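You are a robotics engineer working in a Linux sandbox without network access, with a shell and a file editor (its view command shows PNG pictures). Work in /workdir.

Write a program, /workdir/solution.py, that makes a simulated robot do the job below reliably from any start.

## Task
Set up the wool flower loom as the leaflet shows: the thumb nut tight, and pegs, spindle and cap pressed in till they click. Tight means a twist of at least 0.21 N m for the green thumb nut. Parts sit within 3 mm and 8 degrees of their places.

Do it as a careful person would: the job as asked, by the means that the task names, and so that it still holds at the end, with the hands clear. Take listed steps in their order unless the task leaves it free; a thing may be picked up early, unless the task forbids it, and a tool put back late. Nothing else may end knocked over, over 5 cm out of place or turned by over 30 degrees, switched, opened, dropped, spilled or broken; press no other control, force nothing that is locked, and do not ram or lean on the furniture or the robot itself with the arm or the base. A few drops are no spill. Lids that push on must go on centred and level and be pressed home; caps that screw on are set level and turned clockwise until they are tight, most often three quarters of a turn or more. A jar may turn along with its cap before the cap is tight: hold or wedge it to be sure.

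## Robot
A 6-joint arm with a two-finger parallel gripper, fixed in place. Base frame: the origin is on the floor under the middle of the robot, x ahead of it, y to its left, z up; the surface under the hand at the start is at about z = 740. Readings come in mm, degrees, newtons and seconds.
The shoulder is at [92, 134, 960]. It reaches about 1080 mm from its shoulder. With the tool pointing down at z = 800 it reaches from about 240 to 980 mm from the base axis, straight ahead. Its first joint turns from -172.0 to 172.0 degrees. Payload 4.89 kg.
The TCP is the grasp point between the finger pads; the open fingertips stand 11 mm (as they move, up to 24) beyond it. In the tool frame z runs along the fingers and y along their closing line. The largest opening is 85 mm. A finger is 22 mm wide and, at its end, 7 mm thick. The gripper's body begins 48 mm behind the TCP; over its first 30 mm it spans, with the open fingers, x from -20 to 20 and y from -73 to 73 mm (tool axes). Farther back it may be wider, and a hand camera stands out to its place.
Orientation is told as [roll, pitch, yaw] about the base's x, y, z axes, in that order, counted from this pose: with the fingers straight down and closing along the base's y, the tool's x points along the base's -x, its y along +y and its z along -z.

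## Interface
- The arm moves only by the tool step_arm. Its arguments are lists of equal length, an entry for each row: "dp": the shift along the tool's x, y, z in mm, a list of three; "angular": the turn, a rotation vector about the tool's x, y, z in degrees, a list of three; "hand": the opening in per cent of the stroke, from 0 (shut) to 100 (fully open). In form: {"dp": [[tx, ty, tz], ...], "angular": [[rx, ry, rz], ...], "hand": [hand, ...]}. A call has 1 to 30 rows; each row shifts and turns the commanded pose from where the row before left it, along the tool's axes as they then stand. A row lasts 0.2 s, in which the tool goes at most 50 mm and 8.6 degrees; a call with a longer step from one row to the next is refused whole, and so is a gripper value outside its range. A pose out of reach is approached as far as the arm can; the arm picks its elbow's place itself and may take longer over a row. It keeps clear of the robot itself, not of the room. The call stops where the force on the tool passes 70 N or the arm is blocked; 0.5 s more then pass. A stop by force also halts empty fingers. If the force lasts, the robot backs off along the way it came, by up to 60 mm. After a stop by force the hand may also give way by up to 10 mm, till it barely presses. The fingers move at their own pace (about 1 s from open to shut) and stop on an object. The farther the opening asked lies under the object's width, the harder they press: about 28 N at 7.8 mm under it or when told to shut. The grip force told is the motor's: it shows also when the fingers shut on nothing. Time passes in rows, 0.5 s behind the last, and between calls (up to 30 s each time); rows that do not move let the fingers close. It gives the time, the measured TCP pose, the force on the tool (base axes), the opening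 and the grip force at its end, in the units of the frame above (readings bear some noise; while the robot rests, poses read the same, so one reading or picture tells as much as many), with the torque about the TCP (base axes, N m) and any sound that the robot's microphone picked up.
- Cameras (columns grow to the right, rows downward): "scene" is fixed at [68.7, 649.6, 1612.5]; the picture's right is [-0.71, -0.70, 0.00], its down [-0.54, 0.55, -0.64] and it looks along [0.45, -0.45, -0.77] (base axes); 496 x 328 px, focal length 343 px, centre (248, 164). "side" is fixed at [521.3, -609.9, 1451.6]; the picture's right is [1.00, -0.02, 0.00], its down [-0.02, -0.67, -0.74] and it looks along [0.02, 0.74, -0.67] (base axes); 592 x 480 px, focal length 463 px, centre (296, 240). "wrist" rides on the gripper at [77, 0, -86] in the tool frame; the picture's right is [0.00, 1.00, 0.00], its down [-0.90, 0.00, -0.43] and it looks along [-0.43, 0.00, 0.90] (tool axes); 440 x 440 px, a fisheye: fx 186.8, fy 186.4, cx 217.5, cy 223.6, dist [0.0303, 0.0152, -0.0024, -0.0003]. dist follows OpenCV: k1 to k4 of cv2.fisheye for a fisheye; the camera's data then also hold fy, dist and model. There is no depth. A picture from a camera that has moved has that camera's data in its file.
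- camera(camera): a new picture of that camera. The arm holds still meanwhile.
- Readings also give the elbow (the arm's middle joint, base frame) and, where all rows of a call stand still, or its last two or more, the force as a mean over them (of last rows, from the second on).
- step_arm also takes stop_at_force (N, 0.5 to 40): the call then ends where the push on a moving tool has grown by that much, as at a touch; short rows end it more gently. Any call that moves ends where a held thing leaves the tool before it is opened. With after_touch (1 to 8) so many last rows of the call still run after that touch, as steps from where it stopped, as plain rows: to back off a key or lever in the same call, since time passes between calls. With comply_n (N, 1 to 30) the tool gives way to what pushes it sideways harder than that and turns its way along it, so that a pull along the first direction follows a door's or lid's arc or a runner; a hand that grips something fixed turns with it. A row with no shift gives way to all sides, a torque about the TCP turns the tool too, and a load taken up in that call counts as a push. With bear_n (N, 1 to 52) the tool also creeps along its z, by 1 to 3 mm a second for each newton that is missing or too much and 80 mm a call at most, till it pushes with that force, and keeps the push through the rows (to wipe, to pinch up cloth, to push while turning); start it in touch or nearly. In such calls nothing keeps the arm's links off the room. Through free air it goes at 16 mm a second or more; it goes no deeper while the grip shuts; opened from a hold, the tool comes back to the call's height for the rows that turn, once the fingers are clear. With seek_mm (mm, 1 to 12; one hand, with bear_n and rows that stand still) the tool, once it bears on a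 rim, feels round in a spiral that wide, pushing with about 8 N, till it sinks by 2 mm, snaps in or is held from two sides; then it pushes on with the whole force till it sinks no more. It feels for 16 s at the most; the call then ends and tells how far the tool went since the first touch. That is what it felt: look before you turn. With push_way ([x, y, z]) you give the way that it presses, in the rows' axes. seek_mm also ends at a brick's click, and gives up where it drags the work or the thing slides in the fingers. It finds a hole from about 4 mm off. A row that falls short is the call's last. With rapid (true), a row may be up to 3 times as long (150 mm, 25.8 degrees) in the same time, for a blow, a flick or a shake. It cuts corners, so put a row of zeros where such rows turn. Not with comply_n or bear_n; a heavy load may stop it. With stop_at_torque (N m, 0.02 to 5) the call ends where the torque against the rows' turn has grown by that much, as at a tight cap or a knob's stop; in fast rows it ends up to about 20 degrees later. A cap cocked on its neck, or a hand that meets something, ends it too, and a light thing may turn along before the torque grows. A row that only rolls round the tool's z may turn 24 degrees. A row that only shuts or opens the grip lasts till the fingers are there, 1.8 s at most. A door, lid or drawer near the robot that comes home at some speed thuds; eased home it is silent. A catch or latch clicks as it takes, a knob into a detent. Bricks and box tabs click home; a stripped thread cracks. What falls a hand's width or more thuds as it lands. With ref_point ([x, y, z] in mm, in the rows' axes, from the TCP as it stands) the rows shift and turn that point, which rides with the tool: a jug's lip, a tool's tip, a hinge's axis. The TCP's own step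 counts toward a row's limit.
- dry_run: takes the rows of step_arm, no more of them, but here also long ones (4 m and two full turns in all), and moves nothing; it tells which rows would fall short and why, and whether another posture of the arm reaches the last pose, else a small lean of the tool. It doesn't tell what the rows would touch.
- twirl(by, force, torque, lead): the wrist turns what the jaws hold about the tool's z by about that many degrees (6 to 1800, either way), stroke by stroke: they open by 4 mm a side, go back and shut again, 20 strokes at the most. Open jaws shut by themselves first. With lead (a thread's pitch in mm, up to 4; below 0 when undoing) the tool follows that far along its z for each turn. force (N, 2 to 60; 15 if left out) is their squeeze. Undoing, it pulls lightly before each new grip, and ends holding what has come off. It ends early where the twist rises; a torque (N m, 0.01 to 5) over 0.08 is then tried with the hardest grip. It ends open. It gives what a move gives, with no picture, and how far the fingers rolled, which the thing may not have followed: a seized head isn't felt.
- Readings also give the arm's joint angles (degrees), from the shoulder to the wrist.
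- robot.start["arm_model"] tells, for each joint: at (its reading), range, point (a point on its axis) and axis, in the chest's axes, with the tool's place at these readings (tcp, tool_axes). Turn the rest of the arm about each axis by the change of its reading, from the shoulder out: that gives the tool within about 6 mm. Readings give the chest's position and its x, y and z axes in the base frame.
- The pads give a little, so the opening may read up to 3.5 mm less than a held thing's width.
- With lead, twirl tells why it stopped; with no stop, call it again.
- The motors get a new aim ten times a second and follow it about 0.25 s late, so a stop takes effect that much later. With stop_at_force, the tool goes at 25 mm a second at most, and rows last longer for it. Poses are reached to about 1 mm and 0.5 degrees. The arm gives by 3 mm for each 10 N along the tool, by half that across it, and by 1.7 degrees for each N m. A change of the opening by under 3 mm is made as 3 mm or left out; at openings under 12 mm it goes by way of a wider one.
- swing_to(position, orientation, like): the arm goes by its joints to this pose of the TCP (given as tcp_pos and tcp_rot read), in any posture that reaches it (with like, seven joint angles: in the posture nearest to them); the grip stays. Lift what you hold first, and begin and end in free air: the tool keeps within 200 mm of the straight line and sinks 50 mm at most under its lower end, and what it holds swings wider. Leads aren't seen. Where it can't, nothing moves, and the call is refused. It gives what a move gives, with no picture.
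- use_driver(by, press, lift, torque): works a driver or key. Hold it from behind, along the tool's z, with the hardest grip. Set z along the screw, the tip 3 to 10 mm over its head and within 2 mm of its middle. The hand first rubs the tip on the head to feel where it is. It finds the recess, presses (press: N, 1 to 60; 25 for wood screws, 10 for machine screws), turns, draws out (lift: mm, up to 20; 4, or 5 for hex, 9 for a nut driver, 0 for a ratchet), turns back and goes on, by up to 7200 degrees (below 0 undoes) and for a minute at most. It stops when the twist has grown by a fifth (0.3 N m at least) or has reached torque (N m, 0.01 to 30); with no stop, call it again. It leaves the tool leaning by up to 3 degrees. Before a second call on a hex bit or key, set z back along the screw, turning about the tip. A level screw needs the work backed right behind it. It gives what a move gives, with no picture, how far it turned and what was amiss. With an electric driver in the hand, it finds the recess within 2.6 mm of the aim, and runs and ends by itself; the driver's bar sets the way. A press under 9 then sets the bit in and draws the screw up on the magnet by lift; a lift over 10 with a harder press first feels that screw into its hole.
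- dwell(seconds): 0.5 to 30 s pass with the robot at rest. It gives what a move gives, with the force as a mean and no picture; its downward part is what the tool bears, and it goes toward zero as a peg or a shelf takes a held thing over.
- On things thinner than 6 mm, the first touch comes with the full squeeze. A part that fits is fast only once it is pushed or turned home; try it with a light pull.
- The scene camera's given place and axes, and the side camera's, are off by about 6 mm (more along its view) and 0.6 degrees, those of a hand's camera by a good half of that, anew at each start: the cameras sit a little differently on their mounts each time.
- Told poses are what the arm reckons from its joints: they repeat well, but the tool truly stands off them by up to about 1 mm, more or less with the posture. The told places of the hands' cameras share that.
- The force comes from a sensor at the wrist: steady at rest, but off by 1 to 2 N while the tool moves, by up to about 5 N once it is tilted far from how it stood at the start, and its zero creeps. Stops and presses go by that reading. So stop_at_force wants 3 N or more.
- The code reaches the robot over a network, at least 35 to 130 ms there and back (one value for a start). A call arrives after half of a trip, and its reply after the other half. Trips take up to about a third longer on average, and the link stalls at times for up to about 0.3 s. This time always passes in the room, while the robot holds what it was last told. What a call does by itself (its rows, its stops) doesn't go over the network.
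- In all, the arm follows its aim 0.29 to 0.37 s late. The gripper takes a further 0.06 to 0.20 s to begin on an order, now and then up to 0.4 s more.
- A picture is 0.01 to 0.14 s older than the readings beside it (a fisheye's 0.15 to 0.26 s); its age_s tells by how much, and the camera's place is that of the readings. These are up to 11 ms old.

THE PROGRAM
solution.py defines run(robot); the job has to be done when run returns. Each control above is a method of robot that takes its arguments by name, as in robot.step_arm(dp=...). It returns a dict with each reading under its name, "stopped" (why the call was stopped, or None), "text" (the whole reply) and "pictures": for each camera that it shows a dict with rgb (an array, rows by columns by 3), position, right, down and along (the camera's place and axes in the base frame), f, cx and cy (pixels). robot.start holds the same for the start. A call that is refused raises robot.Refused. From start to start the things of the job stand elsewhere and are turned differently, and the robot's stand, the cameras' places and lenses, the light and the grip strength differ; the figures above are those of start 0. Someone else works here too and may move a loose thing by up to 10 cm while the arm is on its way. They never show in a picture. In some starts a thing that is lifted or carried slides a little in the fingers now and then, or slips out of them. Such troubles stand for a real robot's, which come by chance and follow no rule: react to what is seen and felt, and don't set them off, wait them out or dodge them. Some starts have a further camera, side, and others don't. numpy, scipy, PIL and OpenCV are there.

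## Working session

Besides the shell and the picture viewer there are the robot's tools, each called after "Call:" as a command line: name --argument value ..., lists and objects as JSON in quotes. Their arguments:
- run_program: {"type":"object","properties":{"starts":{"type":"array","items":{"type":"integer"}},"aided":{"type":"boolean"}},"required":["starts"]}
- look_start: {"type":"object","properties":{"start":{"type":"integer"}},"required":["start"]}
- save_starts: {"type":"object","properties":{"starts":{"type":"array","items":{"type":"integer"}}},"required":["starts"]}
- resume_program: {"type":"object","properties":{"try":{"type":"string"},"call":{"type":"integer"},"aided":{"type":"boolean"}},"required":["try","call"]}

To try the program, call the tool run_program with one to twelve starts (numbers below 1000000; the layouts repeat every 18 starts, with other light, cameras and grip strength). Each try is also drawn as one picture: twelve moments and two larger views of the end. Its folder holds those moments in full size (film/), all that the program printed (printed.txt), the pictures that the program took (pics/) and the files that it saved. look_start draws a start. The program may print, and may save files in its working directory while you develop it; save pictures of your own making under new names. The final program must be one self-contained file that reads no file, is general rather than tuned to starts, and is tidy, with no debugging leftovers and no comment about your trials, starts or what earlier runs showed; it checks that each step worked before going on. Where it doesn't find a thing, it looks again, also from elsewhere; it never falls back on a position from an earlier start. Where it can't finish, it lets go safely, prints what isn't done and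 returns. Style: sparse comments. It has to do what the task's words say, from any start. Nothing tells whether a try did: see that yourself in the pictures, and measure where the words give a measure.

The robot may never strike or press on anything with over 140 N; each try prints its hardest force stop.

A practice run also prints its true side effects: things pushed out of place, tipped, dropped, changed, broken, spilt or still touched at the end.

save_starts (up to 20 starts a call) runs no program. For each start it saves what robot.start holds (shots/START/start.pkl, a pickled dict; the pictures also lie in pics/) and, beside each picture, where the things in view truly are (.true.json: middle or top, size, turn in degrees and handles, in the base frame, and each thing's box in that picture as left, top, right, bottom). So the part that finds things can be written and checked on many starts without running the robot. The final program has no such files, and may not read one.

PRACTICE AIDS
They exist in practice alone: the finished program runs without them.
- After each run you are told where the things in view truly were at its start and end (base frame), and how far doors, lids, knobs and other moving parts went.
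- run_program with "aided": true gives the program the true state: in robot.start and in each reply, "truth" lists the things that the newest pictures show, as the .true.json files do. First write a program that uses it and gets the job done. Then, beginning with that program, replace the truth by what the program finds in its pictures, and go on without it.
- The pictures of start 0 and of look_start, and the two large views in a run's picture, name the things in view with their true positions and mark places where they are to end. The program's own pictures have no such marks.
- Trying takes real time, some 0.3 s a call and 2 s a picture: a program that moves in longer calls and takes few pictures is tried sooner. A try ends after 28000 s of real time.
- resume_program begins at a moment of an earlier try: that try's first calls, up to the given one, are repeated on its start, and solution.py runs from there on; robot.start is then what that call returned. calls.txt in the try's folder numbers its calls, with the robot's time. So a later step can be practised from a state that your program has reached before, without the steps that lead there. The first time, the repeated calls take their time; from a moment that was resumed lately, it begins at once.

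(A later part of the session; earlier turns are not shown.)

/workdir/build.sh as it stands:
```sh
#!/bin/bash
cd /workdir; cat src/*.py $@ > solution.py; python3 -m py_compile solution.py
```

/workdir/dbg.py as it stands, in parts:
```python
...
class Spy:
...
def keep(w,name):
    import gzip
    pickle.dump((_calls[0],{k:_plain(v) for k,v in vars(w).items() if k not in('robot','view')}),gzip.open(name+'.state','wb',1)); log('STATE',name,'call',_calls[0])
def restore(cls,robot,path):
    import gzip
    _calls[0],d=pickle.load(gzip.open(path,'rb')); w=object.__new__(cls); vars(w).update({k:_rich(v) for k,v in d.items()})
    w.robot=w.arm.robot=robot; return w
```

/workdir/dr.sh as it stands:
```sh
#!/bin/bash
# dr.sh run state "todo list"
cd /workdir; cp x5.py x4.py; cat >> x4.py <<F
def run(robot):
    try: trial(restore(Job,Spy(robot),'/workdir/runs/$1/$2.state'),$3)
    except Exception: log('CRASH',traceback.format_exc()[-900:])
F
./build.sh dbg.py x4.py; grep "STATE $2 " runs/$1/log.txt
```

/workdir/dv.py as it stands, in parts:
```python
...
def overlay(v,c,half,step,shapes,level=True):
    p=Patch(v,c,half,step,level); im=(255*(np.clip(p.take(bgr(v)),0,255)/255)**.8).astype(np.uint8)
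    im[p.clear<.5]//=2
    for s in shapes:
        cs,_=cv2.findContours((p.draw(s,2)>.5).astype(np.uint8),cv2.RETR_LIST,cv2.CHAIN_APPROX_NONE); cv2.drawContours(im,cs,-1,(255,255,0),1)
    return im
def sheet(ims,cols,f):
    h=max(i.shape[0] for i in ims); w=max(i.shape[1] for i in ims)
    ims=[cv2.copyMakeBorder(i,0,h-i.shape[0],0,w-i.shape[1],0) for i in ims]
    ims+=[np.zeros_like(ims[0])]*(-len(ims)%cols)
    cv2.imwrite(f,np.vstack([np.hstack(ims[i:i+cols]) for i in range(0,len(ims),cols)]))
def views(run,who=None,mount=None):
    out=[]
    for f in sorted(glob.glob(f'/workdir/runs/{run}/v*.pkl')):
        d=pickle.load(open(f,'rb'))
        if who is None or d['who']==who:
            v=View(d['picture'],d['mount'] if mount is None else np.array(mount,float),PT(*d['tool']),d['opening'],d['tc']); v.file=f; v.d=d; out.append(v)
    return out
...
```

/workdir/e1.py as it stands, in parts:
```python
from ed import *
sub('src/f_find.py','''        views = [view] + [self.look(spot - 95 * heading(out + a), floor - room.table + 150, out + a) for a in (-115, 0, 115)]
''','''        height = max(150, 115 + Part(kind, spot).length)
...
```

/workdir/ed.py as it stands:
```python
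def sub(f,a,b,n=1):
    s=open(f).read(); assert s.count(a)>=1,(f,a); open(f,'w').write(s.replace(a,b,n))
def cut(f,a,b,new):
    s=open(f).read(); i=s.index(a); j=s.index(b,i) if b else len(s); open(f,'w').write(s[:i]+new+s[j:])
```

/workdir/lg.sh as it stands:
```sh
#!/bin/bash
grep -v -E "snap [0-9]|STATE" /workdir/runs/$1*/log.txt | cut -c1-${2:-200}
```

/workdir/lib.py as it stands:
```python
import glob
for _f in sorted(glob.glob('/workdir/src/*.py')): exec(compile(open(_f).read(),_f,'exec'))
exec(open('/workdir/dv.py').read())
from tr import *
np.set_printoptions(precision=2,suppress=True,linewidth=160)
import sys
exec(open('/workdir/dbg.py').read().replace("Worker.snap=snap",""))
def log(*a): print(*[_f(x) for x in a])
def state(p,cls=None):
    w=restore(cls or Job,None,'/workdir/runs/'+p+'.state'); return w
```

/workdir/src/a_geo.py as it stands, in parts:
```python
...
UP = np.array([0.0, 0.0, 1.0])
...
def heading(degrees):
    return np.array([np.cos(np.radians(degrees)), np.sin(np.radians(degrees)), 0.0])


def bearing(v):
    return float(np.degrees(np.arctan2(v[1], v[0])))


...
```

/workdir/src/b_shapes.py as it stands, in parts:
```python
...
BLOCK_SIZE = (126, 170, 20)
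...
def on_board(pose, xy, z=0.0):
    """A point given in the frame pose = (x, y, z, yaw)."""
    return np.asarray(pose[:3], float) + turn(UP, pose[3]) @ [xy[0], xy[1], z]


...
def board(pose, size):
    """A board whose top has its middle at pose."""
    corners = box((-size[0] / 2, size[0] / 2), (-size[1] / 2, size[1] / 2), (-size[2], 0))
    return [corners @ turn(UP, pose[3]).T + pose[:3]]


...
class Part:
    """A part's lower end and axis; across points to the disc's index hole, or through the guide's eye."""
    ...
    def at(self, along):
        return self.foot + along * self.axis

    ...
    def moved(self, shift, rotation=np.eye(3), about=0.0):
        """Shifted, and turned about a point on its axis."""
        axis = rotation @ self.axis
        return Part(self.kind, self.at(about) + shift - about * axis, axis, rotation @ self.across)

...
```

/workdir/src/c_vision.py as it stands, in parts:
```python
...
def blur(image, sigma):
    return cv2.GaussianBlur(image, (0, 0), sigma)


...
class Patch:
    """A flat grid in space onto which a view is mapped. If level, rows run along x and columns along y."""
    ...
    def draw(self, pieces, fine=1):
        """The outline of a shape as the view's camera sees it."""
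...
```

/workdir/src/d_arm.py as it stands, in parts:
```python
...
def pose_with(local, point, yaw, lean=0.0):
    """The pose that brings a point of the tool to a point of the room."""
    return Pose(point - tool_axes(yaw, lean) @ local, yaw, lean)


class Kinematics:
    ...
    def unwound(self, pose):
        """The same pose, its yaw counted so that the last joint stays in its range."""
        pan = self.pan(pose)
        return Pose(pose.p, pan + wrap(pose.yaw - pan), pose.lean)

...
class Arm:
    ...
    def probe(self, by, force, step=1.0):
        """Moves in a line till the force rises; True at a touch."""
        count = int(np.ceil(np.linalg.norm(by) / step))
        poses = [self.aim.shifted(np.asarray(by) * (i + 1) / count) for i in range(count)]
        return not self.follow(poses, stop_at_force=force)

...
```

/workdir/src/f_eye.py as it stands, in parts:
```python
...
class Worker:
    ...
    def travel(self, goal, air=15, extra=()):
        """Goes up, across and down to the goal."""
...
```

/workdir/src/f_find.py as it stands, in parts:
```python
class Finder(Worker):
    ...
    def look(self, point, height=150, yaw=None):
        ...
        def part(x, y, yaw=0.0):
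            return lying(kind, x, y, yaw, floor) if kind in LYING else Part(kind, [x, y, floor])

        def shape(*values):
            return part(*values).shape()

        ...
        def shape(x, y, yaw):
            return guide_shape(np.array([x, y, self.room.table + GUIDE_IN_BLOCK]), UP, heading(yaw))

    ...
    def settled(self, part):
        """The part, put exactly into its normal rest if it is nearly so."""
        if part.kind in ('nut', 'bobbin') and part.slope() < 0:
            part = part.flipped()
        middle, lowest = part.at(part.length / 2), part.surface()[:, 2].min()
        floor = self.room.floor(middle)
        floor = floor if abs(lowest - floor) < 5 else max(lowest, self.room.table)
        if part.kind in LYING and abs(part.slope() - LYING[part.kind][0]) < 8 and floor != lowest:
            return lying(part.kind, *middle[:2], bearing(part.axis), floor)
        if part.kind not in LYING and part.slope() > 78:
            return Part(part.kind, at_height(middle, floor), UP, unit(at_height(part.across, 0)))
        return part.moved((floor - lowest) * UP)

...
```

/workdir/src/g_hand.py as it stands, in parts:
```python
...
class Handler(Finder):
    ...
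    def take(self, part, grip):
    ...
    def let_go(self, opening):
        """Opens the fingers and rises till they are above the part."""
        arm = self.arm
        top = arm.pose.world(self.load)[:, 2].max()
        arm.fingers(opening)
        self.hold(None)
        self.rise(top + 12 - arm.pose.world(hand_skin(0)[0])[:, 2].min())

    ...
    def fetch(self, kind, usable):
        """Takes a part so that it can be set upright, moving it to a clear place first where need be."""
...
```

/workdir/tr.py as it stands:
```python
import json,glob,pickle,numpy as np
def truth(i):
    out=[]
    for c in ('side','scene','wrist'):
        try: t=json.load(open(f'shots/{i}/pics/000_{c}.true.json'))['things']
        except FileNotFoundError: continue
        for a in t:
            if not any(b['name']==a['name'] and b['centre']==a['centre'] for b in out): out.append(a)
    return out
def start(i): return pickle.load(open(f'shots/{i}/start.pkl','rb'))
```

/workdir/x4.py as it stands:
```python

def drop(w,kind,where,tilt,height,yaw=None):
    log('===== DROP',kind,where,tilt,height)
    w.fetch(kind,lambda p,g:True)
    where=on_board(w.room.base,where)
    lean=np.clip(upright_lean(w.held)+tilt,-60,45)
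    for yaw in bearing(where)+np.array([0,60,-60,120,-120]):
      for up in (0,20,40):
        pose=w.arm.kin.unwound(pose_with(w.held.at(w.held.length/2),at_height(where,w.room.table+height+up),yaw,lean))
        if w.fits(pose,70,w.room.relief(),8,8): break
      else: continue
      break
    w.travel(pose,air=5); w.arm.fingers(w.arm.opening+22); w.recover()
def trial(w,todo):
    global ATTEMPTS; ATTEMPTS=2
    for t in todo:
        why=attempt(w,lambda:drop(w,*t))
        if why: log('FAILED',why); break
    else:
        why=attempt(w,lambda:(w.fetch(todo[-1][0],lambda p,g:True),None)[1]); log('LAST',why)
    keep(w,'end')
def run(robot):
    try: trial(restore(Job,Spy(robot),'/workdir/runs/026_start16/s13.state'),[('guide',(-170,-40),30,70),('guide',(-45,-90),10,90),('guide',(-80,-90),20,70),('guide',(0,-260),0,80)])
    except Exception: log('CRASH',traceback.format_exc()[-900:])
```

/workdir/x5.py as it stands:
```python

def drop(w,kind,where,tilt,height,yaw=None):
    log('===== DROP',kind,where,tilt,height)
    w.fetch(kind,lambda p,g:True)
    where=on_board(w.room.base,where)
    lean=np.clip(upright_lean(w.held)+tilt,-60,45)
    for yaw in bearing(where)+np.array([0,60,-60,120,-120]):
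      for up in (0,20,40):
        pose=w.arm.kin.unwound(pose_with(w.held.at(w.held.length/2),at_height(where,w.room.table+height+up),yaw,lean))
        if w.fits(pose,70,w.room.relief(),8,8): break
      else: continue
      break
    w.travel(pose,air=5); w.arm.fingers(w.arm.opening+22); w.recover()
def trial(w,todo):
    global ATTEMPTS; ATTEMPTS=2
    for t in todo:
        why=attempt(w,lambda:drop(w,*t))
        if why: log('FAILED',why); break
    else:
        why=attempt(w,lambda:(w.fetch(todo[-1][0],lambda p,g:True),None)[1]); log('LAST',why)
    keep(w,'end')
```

Call:
resume_program --try "026_start16" --call 449

```text
start 16: the program ran to its end; ended at 1769 s after 223 calls; force stops 0; side effects: loom guide is still touched; picture: runs/032_start16/film.png
truly, at the start (base frame, mm): white petal disc middle [701.0, 616.0, 755.0], turned 164.0 degrees; orange wool bobbin middle [558.0, 626.0, 770.0], turned -159.0 degrees; blue yarn guide middle [682.0, 31.0, 782.0], turned -82.0 degrees; green thumb nut middle [552.0, 479.0, 748.0], turned -131.0 degrees; orange loom peg middle [558.0, -32.0, 747.0], turned 139.0 degrees; orange loom peg middle [539.0, 223.0, 747.0], turned 33.0 degrees; orange loom peg middle [673.0, -48.0, 747.0], turned -148.0 degrees; orange loom peg middle [556.0, 41.0, 747.0], turned -174.0 degrees; yellow loom peg middle [763.0, 436.0, 747.0], turned 152.0 degrees; yellow loom peg middle [564.0, 198.0, 747.0], turned -151.0 degrees; yellow loom peg middle [677.0, -104.0, 747.0], turned 61.0 degrees; yellow loom peg middle [785.0, 258.0, 747.0], turned 86.0 degrees; wooden spindle middle [765.0, 379.0, 750.0], turned -165.0 degrees; red spindle cap middle [742.0, 120.0, 750.0], turned 158.0 degrees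; peg block middle [635.0, 67.0, 750.0], turned -82.0 degrees
truly, at the end (base frame, mm): white petal disc middle [655.0, 405.0, 777.0], turned -90.0 degrees; orange wool bobbin middle [680.0, 245.0, 797.0], turned 172.0 degrees; blue yarn guide middle [761.0, 78.0, 808.0], turned 162.0 degrees; green thumb nut middle [655.0, 405.0, 800.0], turned -141.0 degrees; orange loom peg middle [713.0, 405.0, 793.0], turned -19.0 degrees; orange loom peg middle [597.0, 405.0, 793.0], turned 40.0 degrees; orange loom peg middle [655.0, 347.0, 793.0], turned -127.0 degrees; orange loom peg middle [655.0, 463.0, 793.0], turned 94.0 degrees; yellow loom peg middle [689.0, 372.0, 785.0], turned -26.0 degrees; yellow loom peg middle [622.0, 372.0, 785.0], turned -110.0 degrees; yellow loom peg middle [688.0, 439.0, 785.0], turned 89.0 degrees; yellow loom peg middle [622.0, 439.0, 785.0], turned 106.0 degrees; red spindle cap middle [680.0, 245.0, 839.0], turned 148.0 degrees; peg block middle [634.0, 67.0, 750.0], turned -82.0 degrees; leaflet middle [949.0, 286.0, 873.0], turned -94.0 degrees
```

```bash
cd /workdir && ./lg.sh 032 170 | grep -v -E "still|touch|poses"
```

```text
[449] ===== DROP guide (-170, -40) 30 70
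[451] found guide 0.6 681.45 30.93 97.67 0.84 97.46
[451] fetch ('guide', [681.45, 30.93, 747.9], [0.0, 0.0, 1.0], 97.7) True None (7.67, 0.0, 26, 10)
[457] gripped guide 10 10.1 39.8 [-0.05, 0.17, 0.09]
[463] ===== DROP guide (-45, -90) 10 90
[471] inspected ('guide', [493.88, 315.45, 743.53], [-0.807, -0.571, 0.152], 125.0) 0.91 [464.99, 294.97, 743.9]
[471] fetch ('guide', [493.88, 315.45, 745.01], [-0.807, -0.571, 0.152], 125.0) False -56.25 (180.0, 25.0, 22, 10)
[480] gripped guide 10 10.1 40.1 [-0.45, 0.73, 0.13]
[493] inspected ('guide', [458.47, 300.53, 739.18], [0.006, -0.009, 1.0], -84.1) 0.89 [458.81, 300.24, 793.9]
[493] fetch ('guide', [458.66, 300.21, 739.9], [0.0, 0.0, 1.0], -84.1) True None (5.9, 0.0, 26, 10)
[499] gripped guide 10 10.1 39.6 [-0.66, 0.29, -0.31]
[505] ===== DROP guide (-80, -90) 20 70
[513] inspected ('guide', [463.71, 268.75, 743.56], [0.862, -0.506, 0.02], 31.1) 0.89 [496.36, 249.16, 743.9]
[513] fetch ('guide', [463.71, 268.75, 745.08], [0.862, -0.506, 0.02], 31.1) False -58.83 (180.0, 30.0, 22, 10)
[521] gripped guide 10 10.1 40.0 [0.0, 0.54, 0.44]
[535] inspected ('guide', [498.97, 260.12, 739.3], [-0.005, -0.007, 1.0], 148.7) 0.9 [498.33, 259.89, 793.9]
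[535] fetch ('guide', [498.82, 259.86, 739.9], [0.0, 0.0, 1.0], 148.7) True None (58.65, 0.0, 26, 10)
[541] gripped guide 10 10.1 39.6 [-0.22, 0.24, -0.51]
[547] ===== DROP guide (0, -260) 0 80
[555] inspected ('guide', [556.32, 291.46, 744.34], [-0.002, -1.0, 0.022], 179.4) 0.74 [556.21, 252.05, 743.9]
[555] fetch ('guide', [556.32, 291.46, 752.79], [-0.002, -1.0, 0.022], 179.4) False None None
[555] not found yellow 0.0 [556.25, 256.97, 739.9] 65
[555] not found orange 0.0 [556.25, 256.97, 739.9] 65
[555] not found spindle 0.0 [556.25, 256.97, 739.9] 65
[555] not found nut -0.38 [556.25, 256.97, 739.9] 65
[555] not found cap -0.3 [556.25, 256.97, 739.9] 65
[555] sweep room ([558.11, 202.85, 765.8], 15.0, 0.0) ([541.29, 265.63, 765.8], 15.0, 0.0) 4
[557] MISSED the guide has been moved
[567] inspected ('guide', [556.38, 291.48, 744.21], [-0.003, -1.0, 0.021], 179.4) 0.74 [556.82, 252.15, 743.9]
[567] fetch ('guide', [556.38, 291.48, 752.82], [-0.003, -1.0, 0.021], 179.4) False None None
[567] not found yellow -0.0 [556.29, 256.98, 739.9] 65
[567] not found orange -0.0 [556.29, 256.98, 739.9] 65
[567] not found spindle 0.0 [556.29, 256.98, 739.9] 65
[567] not found nut -0.37 [556.29, 256.98, 739.9] 65
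[567] not found cap -0.29 [556.29, 256.98, 739.9] 65
[567] sweep room ([558.28, 202.9, 765.8], 15.0, 0.0) ([541.45, 265.68, 765.8], 15.0, 0.0) 4
[573] swept room [0.25, -0.08, -0.2] [-0.3, 0.4, -1.3]
[583] inspected ('guide', [560.32, 340.86, 745.38], [-0.053, -0.998, -0.021], 169.7) 0.85 [558.74, 301.88, 743.9]
[583] fetch ('guide', [560.32, 340.86, 748.11], [-0.053, -0.998, -0.021], 169.7) False None None
[583] not found yellow -0.0 [558.5, 306.42, 739.9] 65
[583] not found orange -0.01 [558.5, 306.42, 739.9] 65
[583] not found spindle 0.0 [558.5, 306.42, 739.9] 65
[583] not found nut -0.15 [558.5, 306.42, 739.9] 65
[583] not found cap -0.05 [558.5, 306.42, 739.9] 65
[583] sweep room ([557.88, 253.63, 765.8], 180.0, 0.0) ([557.86, 508.63, 765.8], 180.0, 0.0) 2
[590] swept room [1.14, 1.07, 0.0] [-0.9, -0.2, -1.7]
[602] inspected ('guide', [587.7, 583.95, 744.35], [-0.446, -0.895, 0.007], 159.4) 0.88 [570.29, 548.29, 743.9]
[602] fetch ('guide', [587.7, 583.95, 745.39], [-0.446, -0.895, 0.007], 159.4) False -59.6 (180.0, 30.0, 22, 10)
[609] gripped guide 10 10.1 39.5 [-0.12, -0.31, 0.36]
[622] inspected ('guide', [579.96, 559.89, 738.96], [0.003, -0.007, 1.0], 125.4) 0.89 [579.93, 559.69, 793.9]
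[622] fetch ('guide', [580.05, 559.66, 739.9], [0.0, 0.0, 1.0], 125.4) True None (35.36, 0.0, 26, 10)
[628] gripped guide 10 10.1 39.5 [-0.05, 0.04, -0.21]
[643] inspected ('guide', [654.96, 83.83, 764.77], [0.141, -0.99, -0.002], -172.9) 0.86 [661.19, 41.81, 759.9]
[643] fetch ('guide', [654.96, 83.83, 766.38], [0.141, -0.99, -0.002], -172.9) False -55.11 (180.0, 35.0, 22, 10)
[651] gripped guide 10 10.1 39.2 [-0.18, 0.08, -0.39]
[665] inspected ('guide', [761.18, 79.19, 739.04], [-0.007, -0.008, 1.0], 161.5) 0.89 [760.36, 78.72, 791.9]
[665] fetch ('guide', [760.93, 78.9, 739.9], [0.0, 0.0, 1.0], 161.5) True None (71.5, 0.0, 26, 10)
[671] gripped guide 10 10.1 39.6 [0.37, -0.5, 0.19]
[672] LAST None
```

```bash
cd /workdir && python3 - <<'E'
from ed import *
sub('src/f_find.py',"return part.moved((floor - lowest) * UP)","return part.moved(min(floor - lowest, 1.5) * UP)")
E
./dr.sh 026_start16 s11 "[('bobbin',(-170,-40),50,60),('bobbin',(-80,-90),0,80),('bobbin',(-35,-70),0,70),('bobbin',(0,-280),0,70),('bobbin',(-30,-60),-50,70)]"
```

```text
[410] STATE s11 call 410
```

Call:
resume_program --try "026_start16" --call 410

```text
start 16: the program ran to its end; ended at 1553 s after 229 calls; force stops 0; side effects: none; picture: runs/033_start16/film.png
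truly, at the start (base frame, mm): white petal disc middle [701.0, 616.0, 755.0], turned 164.0 degrees; orange wool bobbin middle [558.0, 626.0, 770.0], turned -159.0 degrees; blue yarn guide middle [682.0, 31.0, 782.0], turned -82.0 degrees; green thumb nut middle [552.0, 479.0, 748.0], turned -131.0 degrees; orange loom peg middle [558.0, -32.0, 747.0], turned 139.0 degrees; orange loom peg middle [539.0, 223.0, 747.0], turned 33.0 degrees; orange loom peg middle [673.0, -48.0, 747.0], turned -148.0 degrees; orange loom peg middle [556.0, 41.0, 747.0], turned -174.0 degrees; yellow loom peg middle [763.0, 436.0, 747.0], turned 152.0 degrees; yellow loom peg middle [564.0, 198.0, 747.0], turned -151.0 degrees; yellow loom peg middle [677.0, -104.0, 747.0], turned 61.0 degrees; yellow loom peg middle [785.0, 258.0, 747.0], turned 86.0 degrees; wooden spindle middle [765.0, 379.0, 750.0], turned -165.0 degrees; red spindle cap middle [742.0, 120.0, 750.0], turned 158.0 degrees; peg block middle [635.0, 67.0, 750.0], turned -82.0 degrees
truly, at the end (base frame, mm): white petal disc middle [655.0, 405.0, 777.0], turned -90.0 degrees; orange wool bobbin middle [655.0, 71.0, 790.0], turned -86.0 degrees; blue yarn guide middle [682.0, 31.0, 782.0], turned -82.0 degrees; green thumb nut middle [655.0, 405.0, 800.0], turned -141.0 degrees; orange loom peg middle [713.0, 405.0, 793.0], turned -18.0 degrees; orange loom peg middle [597.0, 405.0, 793.0], turned 43.0 degrees; orange loom peg middle [655.0, 347.0, 793.0], turned -122.0 degrees; orange loom peg middle [655.0, 463.0, 793.0], turned 92.0 degrees; yellow loom peg middle [689.0, 372.0, 785.0], turned -8.0 degrees; yellow loom peg middle [622.0, 372.0, 785.0], turned -109.0 degrees; yellow loom peg middle [688.0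, 439.0, 785.0], turned 91.0 degrees; yellow loom peg middle [622.0, 438.0, 785.0], turned 106.0 degrees; wooden spindle middle [680.0, 245.0, 794.0], turned 87.0 degrees; peg block middle [635.0, 67.0, 750.0], turned -82.0 degrees
```

```bash
cd /workdir && ./lg.sh 033 170 | grep -v -E "still|touch" | head -60;  grep -n "snap" runs/033_start16/log.txt | head -60| awk '{print $1,$3,$4}' | cut -d: -f2 | tr '\n' ';'
```

```text
[410] ===== DROP bobbin (-170, -40) 50 60
[413] found bobbin 0.89 [557.31, 626.43] 0.97 739.9
[413] fetch ('bobbin', [557.31, 626.43, 739.9], [0.0, 0.0, 1.0], 0.0) True None (48.34, 0.0, 64, 48)
[418] gripped bobbin 48 46.8 39.3 [-0.01, 0.37, 0.73]
[425] ===== DROP bobbin (-80, -90) 0 80
[433] poses [(0.965, [0.0, -0.01, 1.0]), (0.965, [-0.0, 0.01, -1.0]), (0.965, [0.0, -0.01, 1.0]), (0.965, [-0.0, 0.01, -1.0]), (0.645, [-0.05, 0.84, 0.55]), (0.965, [-0.0
[433] inspected ('bobbin', [499.3, 345.96, 798.99], [-0.0, 0.008, -1.0], 75.4) 0.97 [502.43, 354.59, 763.9]
[433] fetch ('bobbin', [499.28, 346.21, 739.9], [0.0, 0.0, 1.0], 75.4) True None (34.74, 0.0, 64, 48)
[439] gripped bobbin 48 47.2 38.9 [-0.48, -0.41, 0.43]
[445] ===== DROP bobbin (-35, -70) 0 70
[453] poses [(0.95, [-1.0, 0.03, -0.02]), (0.951, [1.0, -0.03, 0.02]), (0.951, [-1.0, 0.03, -0.01]), (0.951, [1.0, -0.03, 0.01]), (0.911, [-1.0, 0.02, 0.08]), (0.95, [1.0
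[453] inspected ('bobbin', [491.33, 266.67, 762.46], [0.999, -0.029, 0.015], -91.9) 0.95 [518.23, 265.97, 769.9]
[453] fetch ('bobbin', [491.33, 266.67, 763.9], [0.999, -0.029, 0.015], -91.9) False None None
[453] not found yellow 0.0 [521.31, 265.8, 739.9] 65
[453] not found orange 0.0 [521.31, 265.8, 739.9] 65
[453] not found spindle 0.0 [521.31, 265.8, 739.9] 65
[453] not found nut 0.0 [521.31, 265.8, 739.9] 65
[453] not found cap 0.0 [521.31, 265.8, 739.9] 65
[462] poses [(0.953, [-1.0, 0.03, -0.01]), (0.953, [1.0, -0.03, 0.01]), (0.952, [1.0, -0.03, 0.02]), (0.948, [-1.0, 0.04, -0.03]), (0.714, [0.71, -0.18, 0.68]), (0.953, [
[462] inspected ('bobbin', [491.39, 266.64, 762.53], [0.999, -0.034, 0.012], -92.1) 0.95 [529.15, 265.32, 743.9]
[462] neighbour room ('bobbin', [491.39, 266.64, 763.9], [0.999, -0.034, 0.012], -92.1) True
[468] gripped bobbin 48 43.2 39.4 [0.23, 0.66, -0.38]
[481] poses [(0.746, [-0.85, 0.22, -0.47]), (0.641, [0.5, -0.39, 0.77]), (0.945, [1.0, -0.03, 0.02]), (0.946, [-1.0, 0.02, -0.02]), (0.621, [-0.05, 0.44, -0.9]), (0.746, 
[481] inspected ('bobbin', [448.47, 379.47, 763.07], [-1.0, 0.025, -0.016], 88.2) 0.95 [435.45, 381.4, 743.9]
[481] fetch ('bobbin', [388.5, 380.94, 763.63], [1.0, -0.025, 0.016], 88.2) False -59.1 (180.0, 30.0, 60, 48)
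[487] gripped bobbin 48 43.6 38.8 [-0.27, -0.47, -0.17]
[502] poses [(0.962, [-0.0, -0.01, 1.0]), (0.961, [0.0, 0.01, -1.0]), (0.962, [0.0, 0.01, -1.0]), (0.962, [-0.0, -0.01, 1.0]), (0.962, [-0.0, -0.01, 1.0]), (0.962, [0.0, 
[502] inspected ('bobbin', [419.43, 380.33, 739.04], [-0.0, -0.008, 1.0], -126.4) 0.96 [418.06, 379.07, 743.9]
[502] fetch ('bobbin', [419.42, 380.07, 739.9], [0.0, 0.0, 1.0], -126.4) True None (42.18, 0.0, 64, 48)
[508] gripped bobbin 48 47.2 38.7 [0.28, 0.43, 0.13]
[517] ===== DROP bobbin (0, -280) 0 70
[525] poses [(0.966, [0.0, -0.01, 1.0]), (0.966, [-0.0, 0.01, -1.0]), (0.966, [-0.0, 0.01, -1.0]), (0.966, [0.0, -0.01, 1.0]), (0.966, [-0.0, 0.01, -1.0]), (0.966, [-0.0,
[525] inspected ('bobbin', [500.29, 280.19, 739.05], [0.002, -0.006, 1.0], -164.8) 0.97 [502.14, 281.05, 743.9]
[525] fetch ('bobbin', [500.36, 280.02, 739.9], [0.0, 0.0, 1.0], -164.8) True None (29.23, 0.0, 64, 48)
[530] gripped bobbin 48 47.2 38.7 [-0.26, -0.22, 0.43]
[536] ===== DROP bobbin (-30, -60) -50 70
[544] poses [(0.246, [0.38, 0.14, -0.92]), (0.245, [-0.41, -0.11, 0.9]), (0.19, [0.34, 0.77, 0.53]), (0.19, [-0.31, -0.8, -0.52]), (0.227, [-0.09, 0.37, -0.93]), (0.246, 
[544] inspected ('bobbin', [739.73, 119.11, 739.33], [0.378, 0.14, -0.915], -86.1) 0.25 [743.8, 121.94, 743.9]
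[588] FAULT the bobbin is not found
[590] ===== DROP bobbin (-30, -60) -50 70
[637] FAULT the bobbin is not found
[639] FAILED the bobbin is not found
[413] 1 look;[415] 2 descend;[427] 3 look;[429] 4 look;[431] 5 look;[433] 6 look;[435] 7 descend;[447] 8 look;[449] 9 look;[451] 10 look;[453] 11 look;[455] 12 look;[458] 13 look;[460] 14 look;[462] 15 look;[464] 16 descend;[475] 17 look;[477] 18 look;[479] 19 look;[481] 20 look;[483] 21 descend;[494] 22 look;[497] 23 look;[499] 24 look;[502] 25 look;[504] 26 descend;[519] 27 look;[521] 28 look;[523] 29 look;[525] 30 look;[527] 31 descend;[538] 32 look;[540] 33 look;[542] 34 look;[544] 35 look;[546] 36 survey;[548] 37 survey;[550] 38 survey;[552] 39 survey;[555] 40 survey;[557] 41 survey;[559] 42 survey;[561] 43 survey;[564] 44 survey;[566] 45 survey;[568] 46 survey;[570] 47 survey;[572] 48 survey;[574] 49 survey;[576] 50 survey;[578] 51 look;[580] 52 survey;[582] 53 survey;[584] 54 survey;[586] 55 survey;[588] 56 survey;[592] 57 survey;[595] 58 survey;[597] 59 survey;[599] 60 survey;
```

```bash
cd /workdir && cat > t8.py <<'E'
from lib import *
from lib import _f
vs=views('033_start16')
part=Part('bobbin',[655,71,760.])
ims=[];ims2=[]
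for i in (32,33,34,35):
    v=vs[i-1]; p=Patch(v,part.at(30),80,0.5,False)
    ims.append(overlay(v,part.at(30),80,0.5,[],False))
    c=p.take(v.chroma)-v.table_colour
    ims2.append(np.clip(np.dstack([c[...,1]*250,c[...,1]*250,c[...,0]*250]),0,255).astype(np.uint8))
    d=p.draw(part.shape())>.5; b=(p.draw(board(v.d['block'],BLOCK_SIZE))>.5)&~d
    print(np.percentile(c[d],[10,50,90],axis=0).T,np.percentile(c[b],[10,50,90],axis=0).T)
sheet(ims+ims2,4,'v/a.png')
E
python3 t8.py
```

```text
[[0.32 0.34 0.38]
 [0.05 0.07 0.13]] [[0.34 0.44 0.47]
 [0.03 0.08 0.13]]
[[ 0.16  0.43  0.86]
 [-0.06  0.14  0.47]] [[ 0.17  0.42  0.47]
 [-0.13  0.09  0.17]]
[[0.32 0.34 0.5 ]
 [0.05 0.08 0.13]] [[0.42 0.45 0.49]
 [0.06 0.1  0.15]]
[[ 0.13  0.33  0.83]
 [-0.11  0.06  0.38]] [[ 0.17  0.42  0.46]
 [-0.15  0.07  0.19]]
```

View /workdir/v/a.png

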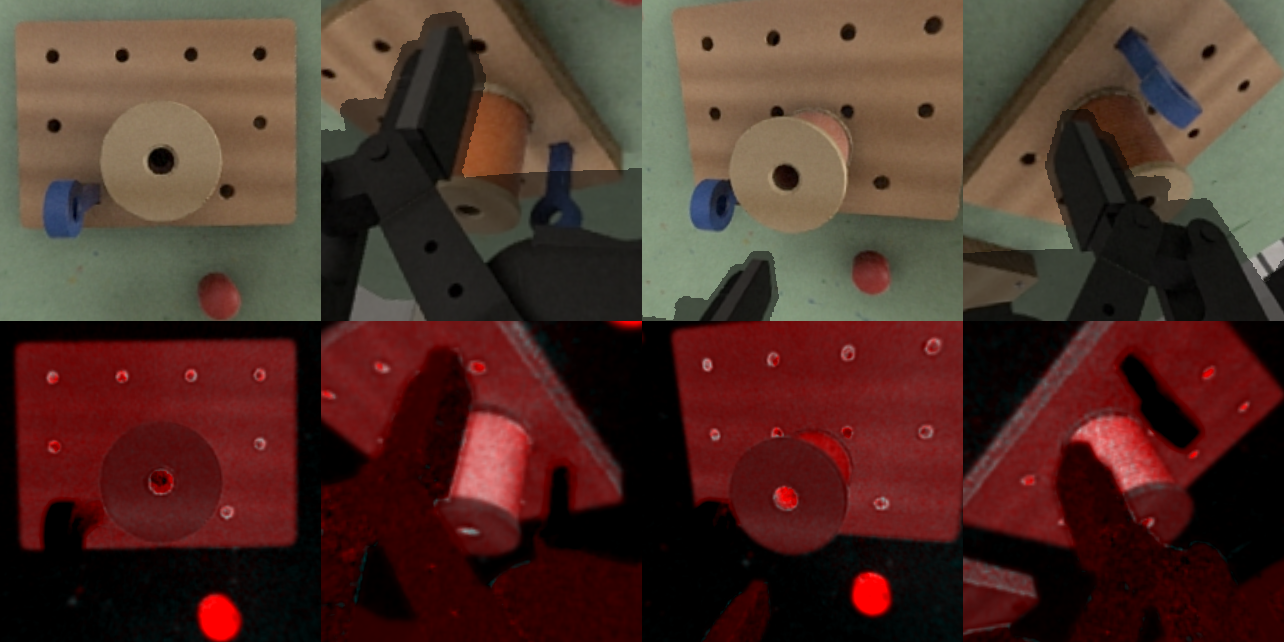

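```bash
cd /workdir && cp x5.py x4.py && cat >> x4.py <<'F'
def run(robot):
    w=restore(Job,Spy(robot),'/workdir/runs/026_start16/s10.state')
    drop(w,'spindle',(-10,-90),0,42)
    spot=on_board(w.room.base,(-10,-90))
    w.look(spot,190); out=bearing(spot)
    for a in (-115,0,115): w.look(spot-100*heading(out+a),190,out+a)
    w.look(spot+[20,30,0],160)
    keep(w,'end')
F
./build.sh dbg.py x4.py; grep "STATE s10 " runs/026_start16/log.txt
```

```text
[368] STATE s10 call 368
```

Call:
resume_program --try "026_start16" --call 368

```text
start 16: the program ran to its end; ended at 1070 s after 47 calls; force stops 0; side effects: none; picture: runs/034_start16/film.png
truly, at the start (base frame, mm): white petal disc middle [701.0, 616.0, 755.0], turned 164.0 degrees; orange wool bobbin middle [558.0, 626.0, 770.0], turned -159.0 degrees; blue yarn guide middle [682.0, 31.0, 782.0], turned -82.0 degrees; green thumb nut middle [552.0, 479.0, 748.0], turned -131.0 degrees; orange loom peg middle [558.0, -32.0, 747.0], turned 139.0 degrees; orange loom peg middle [539.0, 223.0, 747.0], turned 33.0 degrees; orange loom peg middle [673.0, -48.0, 747.0], turned -148.0 degrees; orange loom peg middle [556.0, 41.0, 747.0], turned -174.0 degrees; yellow loom peg middle [763.0, 436.0, 747.0], turned 152.0 degrees; yellow loom peg middle [564.0, 198.0, 747.0], turned -151.0 degrees; yellow loom peg middle [677.0, -104.0, 747.0], turned 61.0 degrees; yellow loom peg middle [785.0, 258.0, 747.0], turned 86.0 degrees; wooden spindle middle [765.0, 379.0, 750.0], turned -165.0 degrees; red spindle cap middle [742.0, 120.0, 750.0], turned 158.0 degrees; peg block middle [635.0, 67.0, 750.0], turned -82.0 degrees
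truly, at the end (base frame, mm): white petal disc middle [655.0, 405.0, 777.0], turned -90.0 degrees; orange wool bobbin middle [558.0, 626.0, 770.0], turned -159.0 degrees; blue yarn guide middle [682.0, 31.0, 782.0], turned -82.0 degrees; green thumb nut middle [655.0, 405.0, 800.0], turned -141.0 degrees; orange loom peg middle [713.0, 405.0, 793.0], turned -16.0 degrees; orange loom peg middle [597.0, 405.0, 793.0], turned 40.0 degrees; orange loom peg middle [655.0, 347.0, 793.0], turned -128.0 degrees; orange loom peg middle [655.0, 463.0, 793.0], turned 94.0 degrees; yellow loom peg middle [689.0, 372.0, 785.0], turned -8.0 degrees; yellow loom peg middle [622.0, 372.0, 785.0], turned -109.0 degrees; yellow loom peg middle [688.0, 439.0, 785.0], turned 91.0 degrees; yellow loom peg middle [622.0, 438.0, 785.0], turned 106.0 degrees; wooden spindle middle [510.0, 247.0, 750.0], turned -172.0 degrees; red spindle cap middle [742.0, 120.0, 750.0], turned 158.0 degrees; peg block middle [635.0, 67.0, 750.0], turned -82.0 degrees; leaflet middle [949.0, 286.0, 873.0], turned -94.0 degrees
```

```bash
cd /workdir && cp x5.py x4.py && cat >> x4.py <<'F'
def run(robot):
    w=restore(Job,Spy(robot),'/workdir/runs/026_start16/s10.state')
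    for spot,yaw in ((on_board(w.room.base,(-10,-90)),20),):
        w.fetch('spindle',lambda p,g:True)
        pose=w.arm.kin.unwound(pose_with(w.held.at(44),spot+35*UP,bearing(spot)+yaw,w.grip.pose.lean))
        w.travel(pose,air=5); w.arm.probe(-40*UP,4); w.let_go(30)
        w.look(spot,190); out=bearing(spot)
        for a in (-115,0,115): w.look(spot-100*heading(out+a),190,out+a)
        w.look(spot+[20,30,0],160)
    keep(w,'end')
F
./build.sh dbg.py x4.py
```

```text
(no output)
```

Call:
resume_program --try "026_start16" --call 368

```text
start 16: the program ran to its end; ended at 1061 s after 43 calls; force stops 0; side effects: none; picture: runs/035_start16/film.png
truly, at the start (base frame, mm): white petal disc middle [701.0, 616.0, 755.0], turned 164.0 degrees; orange wool bobbin middle [558.0, 626.0, 770.0], turned -159.0 degrees; blue yarn guide middle [682.0, 31.0, 782.0], turned -82.0 degrees; green thumb nut middle [552.0, 479.0, 748.0], turned -131.0 degrees; orange loom peg middle [558.0, -32.0, 747.0], turned 139.0 degrees; orange loom peg middle [539.0, 223.0, 747.0], turned 33.0 degrees; orange loom peg middle [673.0, -48.0, 747.0], turned -148.0 degrees; orange loom peg middle [556.0, 41.0, 747.0], turned -174.0 degrees; yellow loom peg middle [763.0, 436.0, 747.0], turned 152.0 degrees; yellow loom peg middle [564.0, 198.0, 747.0], turned -151.0 degrees; yellow loom peg middle [677.0, -104.0, 747.0], turned 61.0 degrees; yellow loom peg middle [785.0, 258.0, 747.0], turned 86.0 degrees; wooden spindle middle [765.0, 379.0, 750.0], turned -165.0 degrees; red spindle cap middle [742.0, 120.0, 750.0], turned 158.0 degrees; peg block middle [635.0, 67.0, 750.0], turned -82.0 degrees
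truly, at the end (base frame, mm): white petal disc middle [655.0, 405.0, 777.0], turned -90.0 degrees; orange wool bobbin middle [558.0, 626.0, 770.0], turned -159.0 degrees; blue yarn guide middle [682.0, 31.0, 782.0], turned -82.0 degrees; green thumb nut middle [655.0, 405.0, 800.0], turned -141.0 degrees; orange loom peg middle [713.0, 405.0, 793.0], turned -16.0 degrees; orange loom peg middle [597.0, 405.0, 793.0], turned 40.0 degrees; orange loom peg middle [655.0, 347.0, 793.0], turned -128.0 degrees; orange loom peg middle [655.0, 463.0, 793.0], turned 94.0 degrees; yellow loom peg middle [689.0, 372.0, 785.0], turned -8.0 degrees; yellow loom peg middle [622.0, 372.0, 785.0], turned -109.0 degrees; yellow loom peg middle [688.0, 439.0, 785.0], turned 91.0 degrees; yellow loom peg middle [622.0, 438.0, 785.0], turned 106.0 degrees; wooden spindle middle [645.0, 261.0, 772.0], turned -77.0 degrees; red spindle cap middle [742.0, 120.0, 750.0], turned 158.0 degrees; peg block middle [635.0, 67.0, 750.0], turned -82.0 degrees; leaflet middle [949.0, 286.0, 873.0], turned -94.0 degrees
```

```bash
cd /workdir && cat > t8.py <<'E'
from lib import *
from lib import _f
vs=views('035_start16')[-5:]
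ims=[];ims2=[];ims3=[]
for v in vs[:4]:
    c0=np.array([645,261,770.])
    p=Patch(v,c0,80,0.5,True)
    ims.append(overlay(v,c0,80,0.5,[],True))
    c=p.take(v.chroma)-v.table_colour
    ims2.append(np.clip(np.dstack([c[...,1]*800+60,c[...,1]*800+60,(c[...,0]-.25)*900]),0,255).astype(np.uint8))
    l=np.log(blur(p.take(v.light),1)+6); g=np.hypot(*np.gradient(l))
    ims3.append(np.clip(np.dstack([g]*3)*5000,0,255).astype(np.uint8))
sheet(ims+ims2+ims3,4,'v/a.png')
E
python3 t8.py
```

```text
(no output)
```

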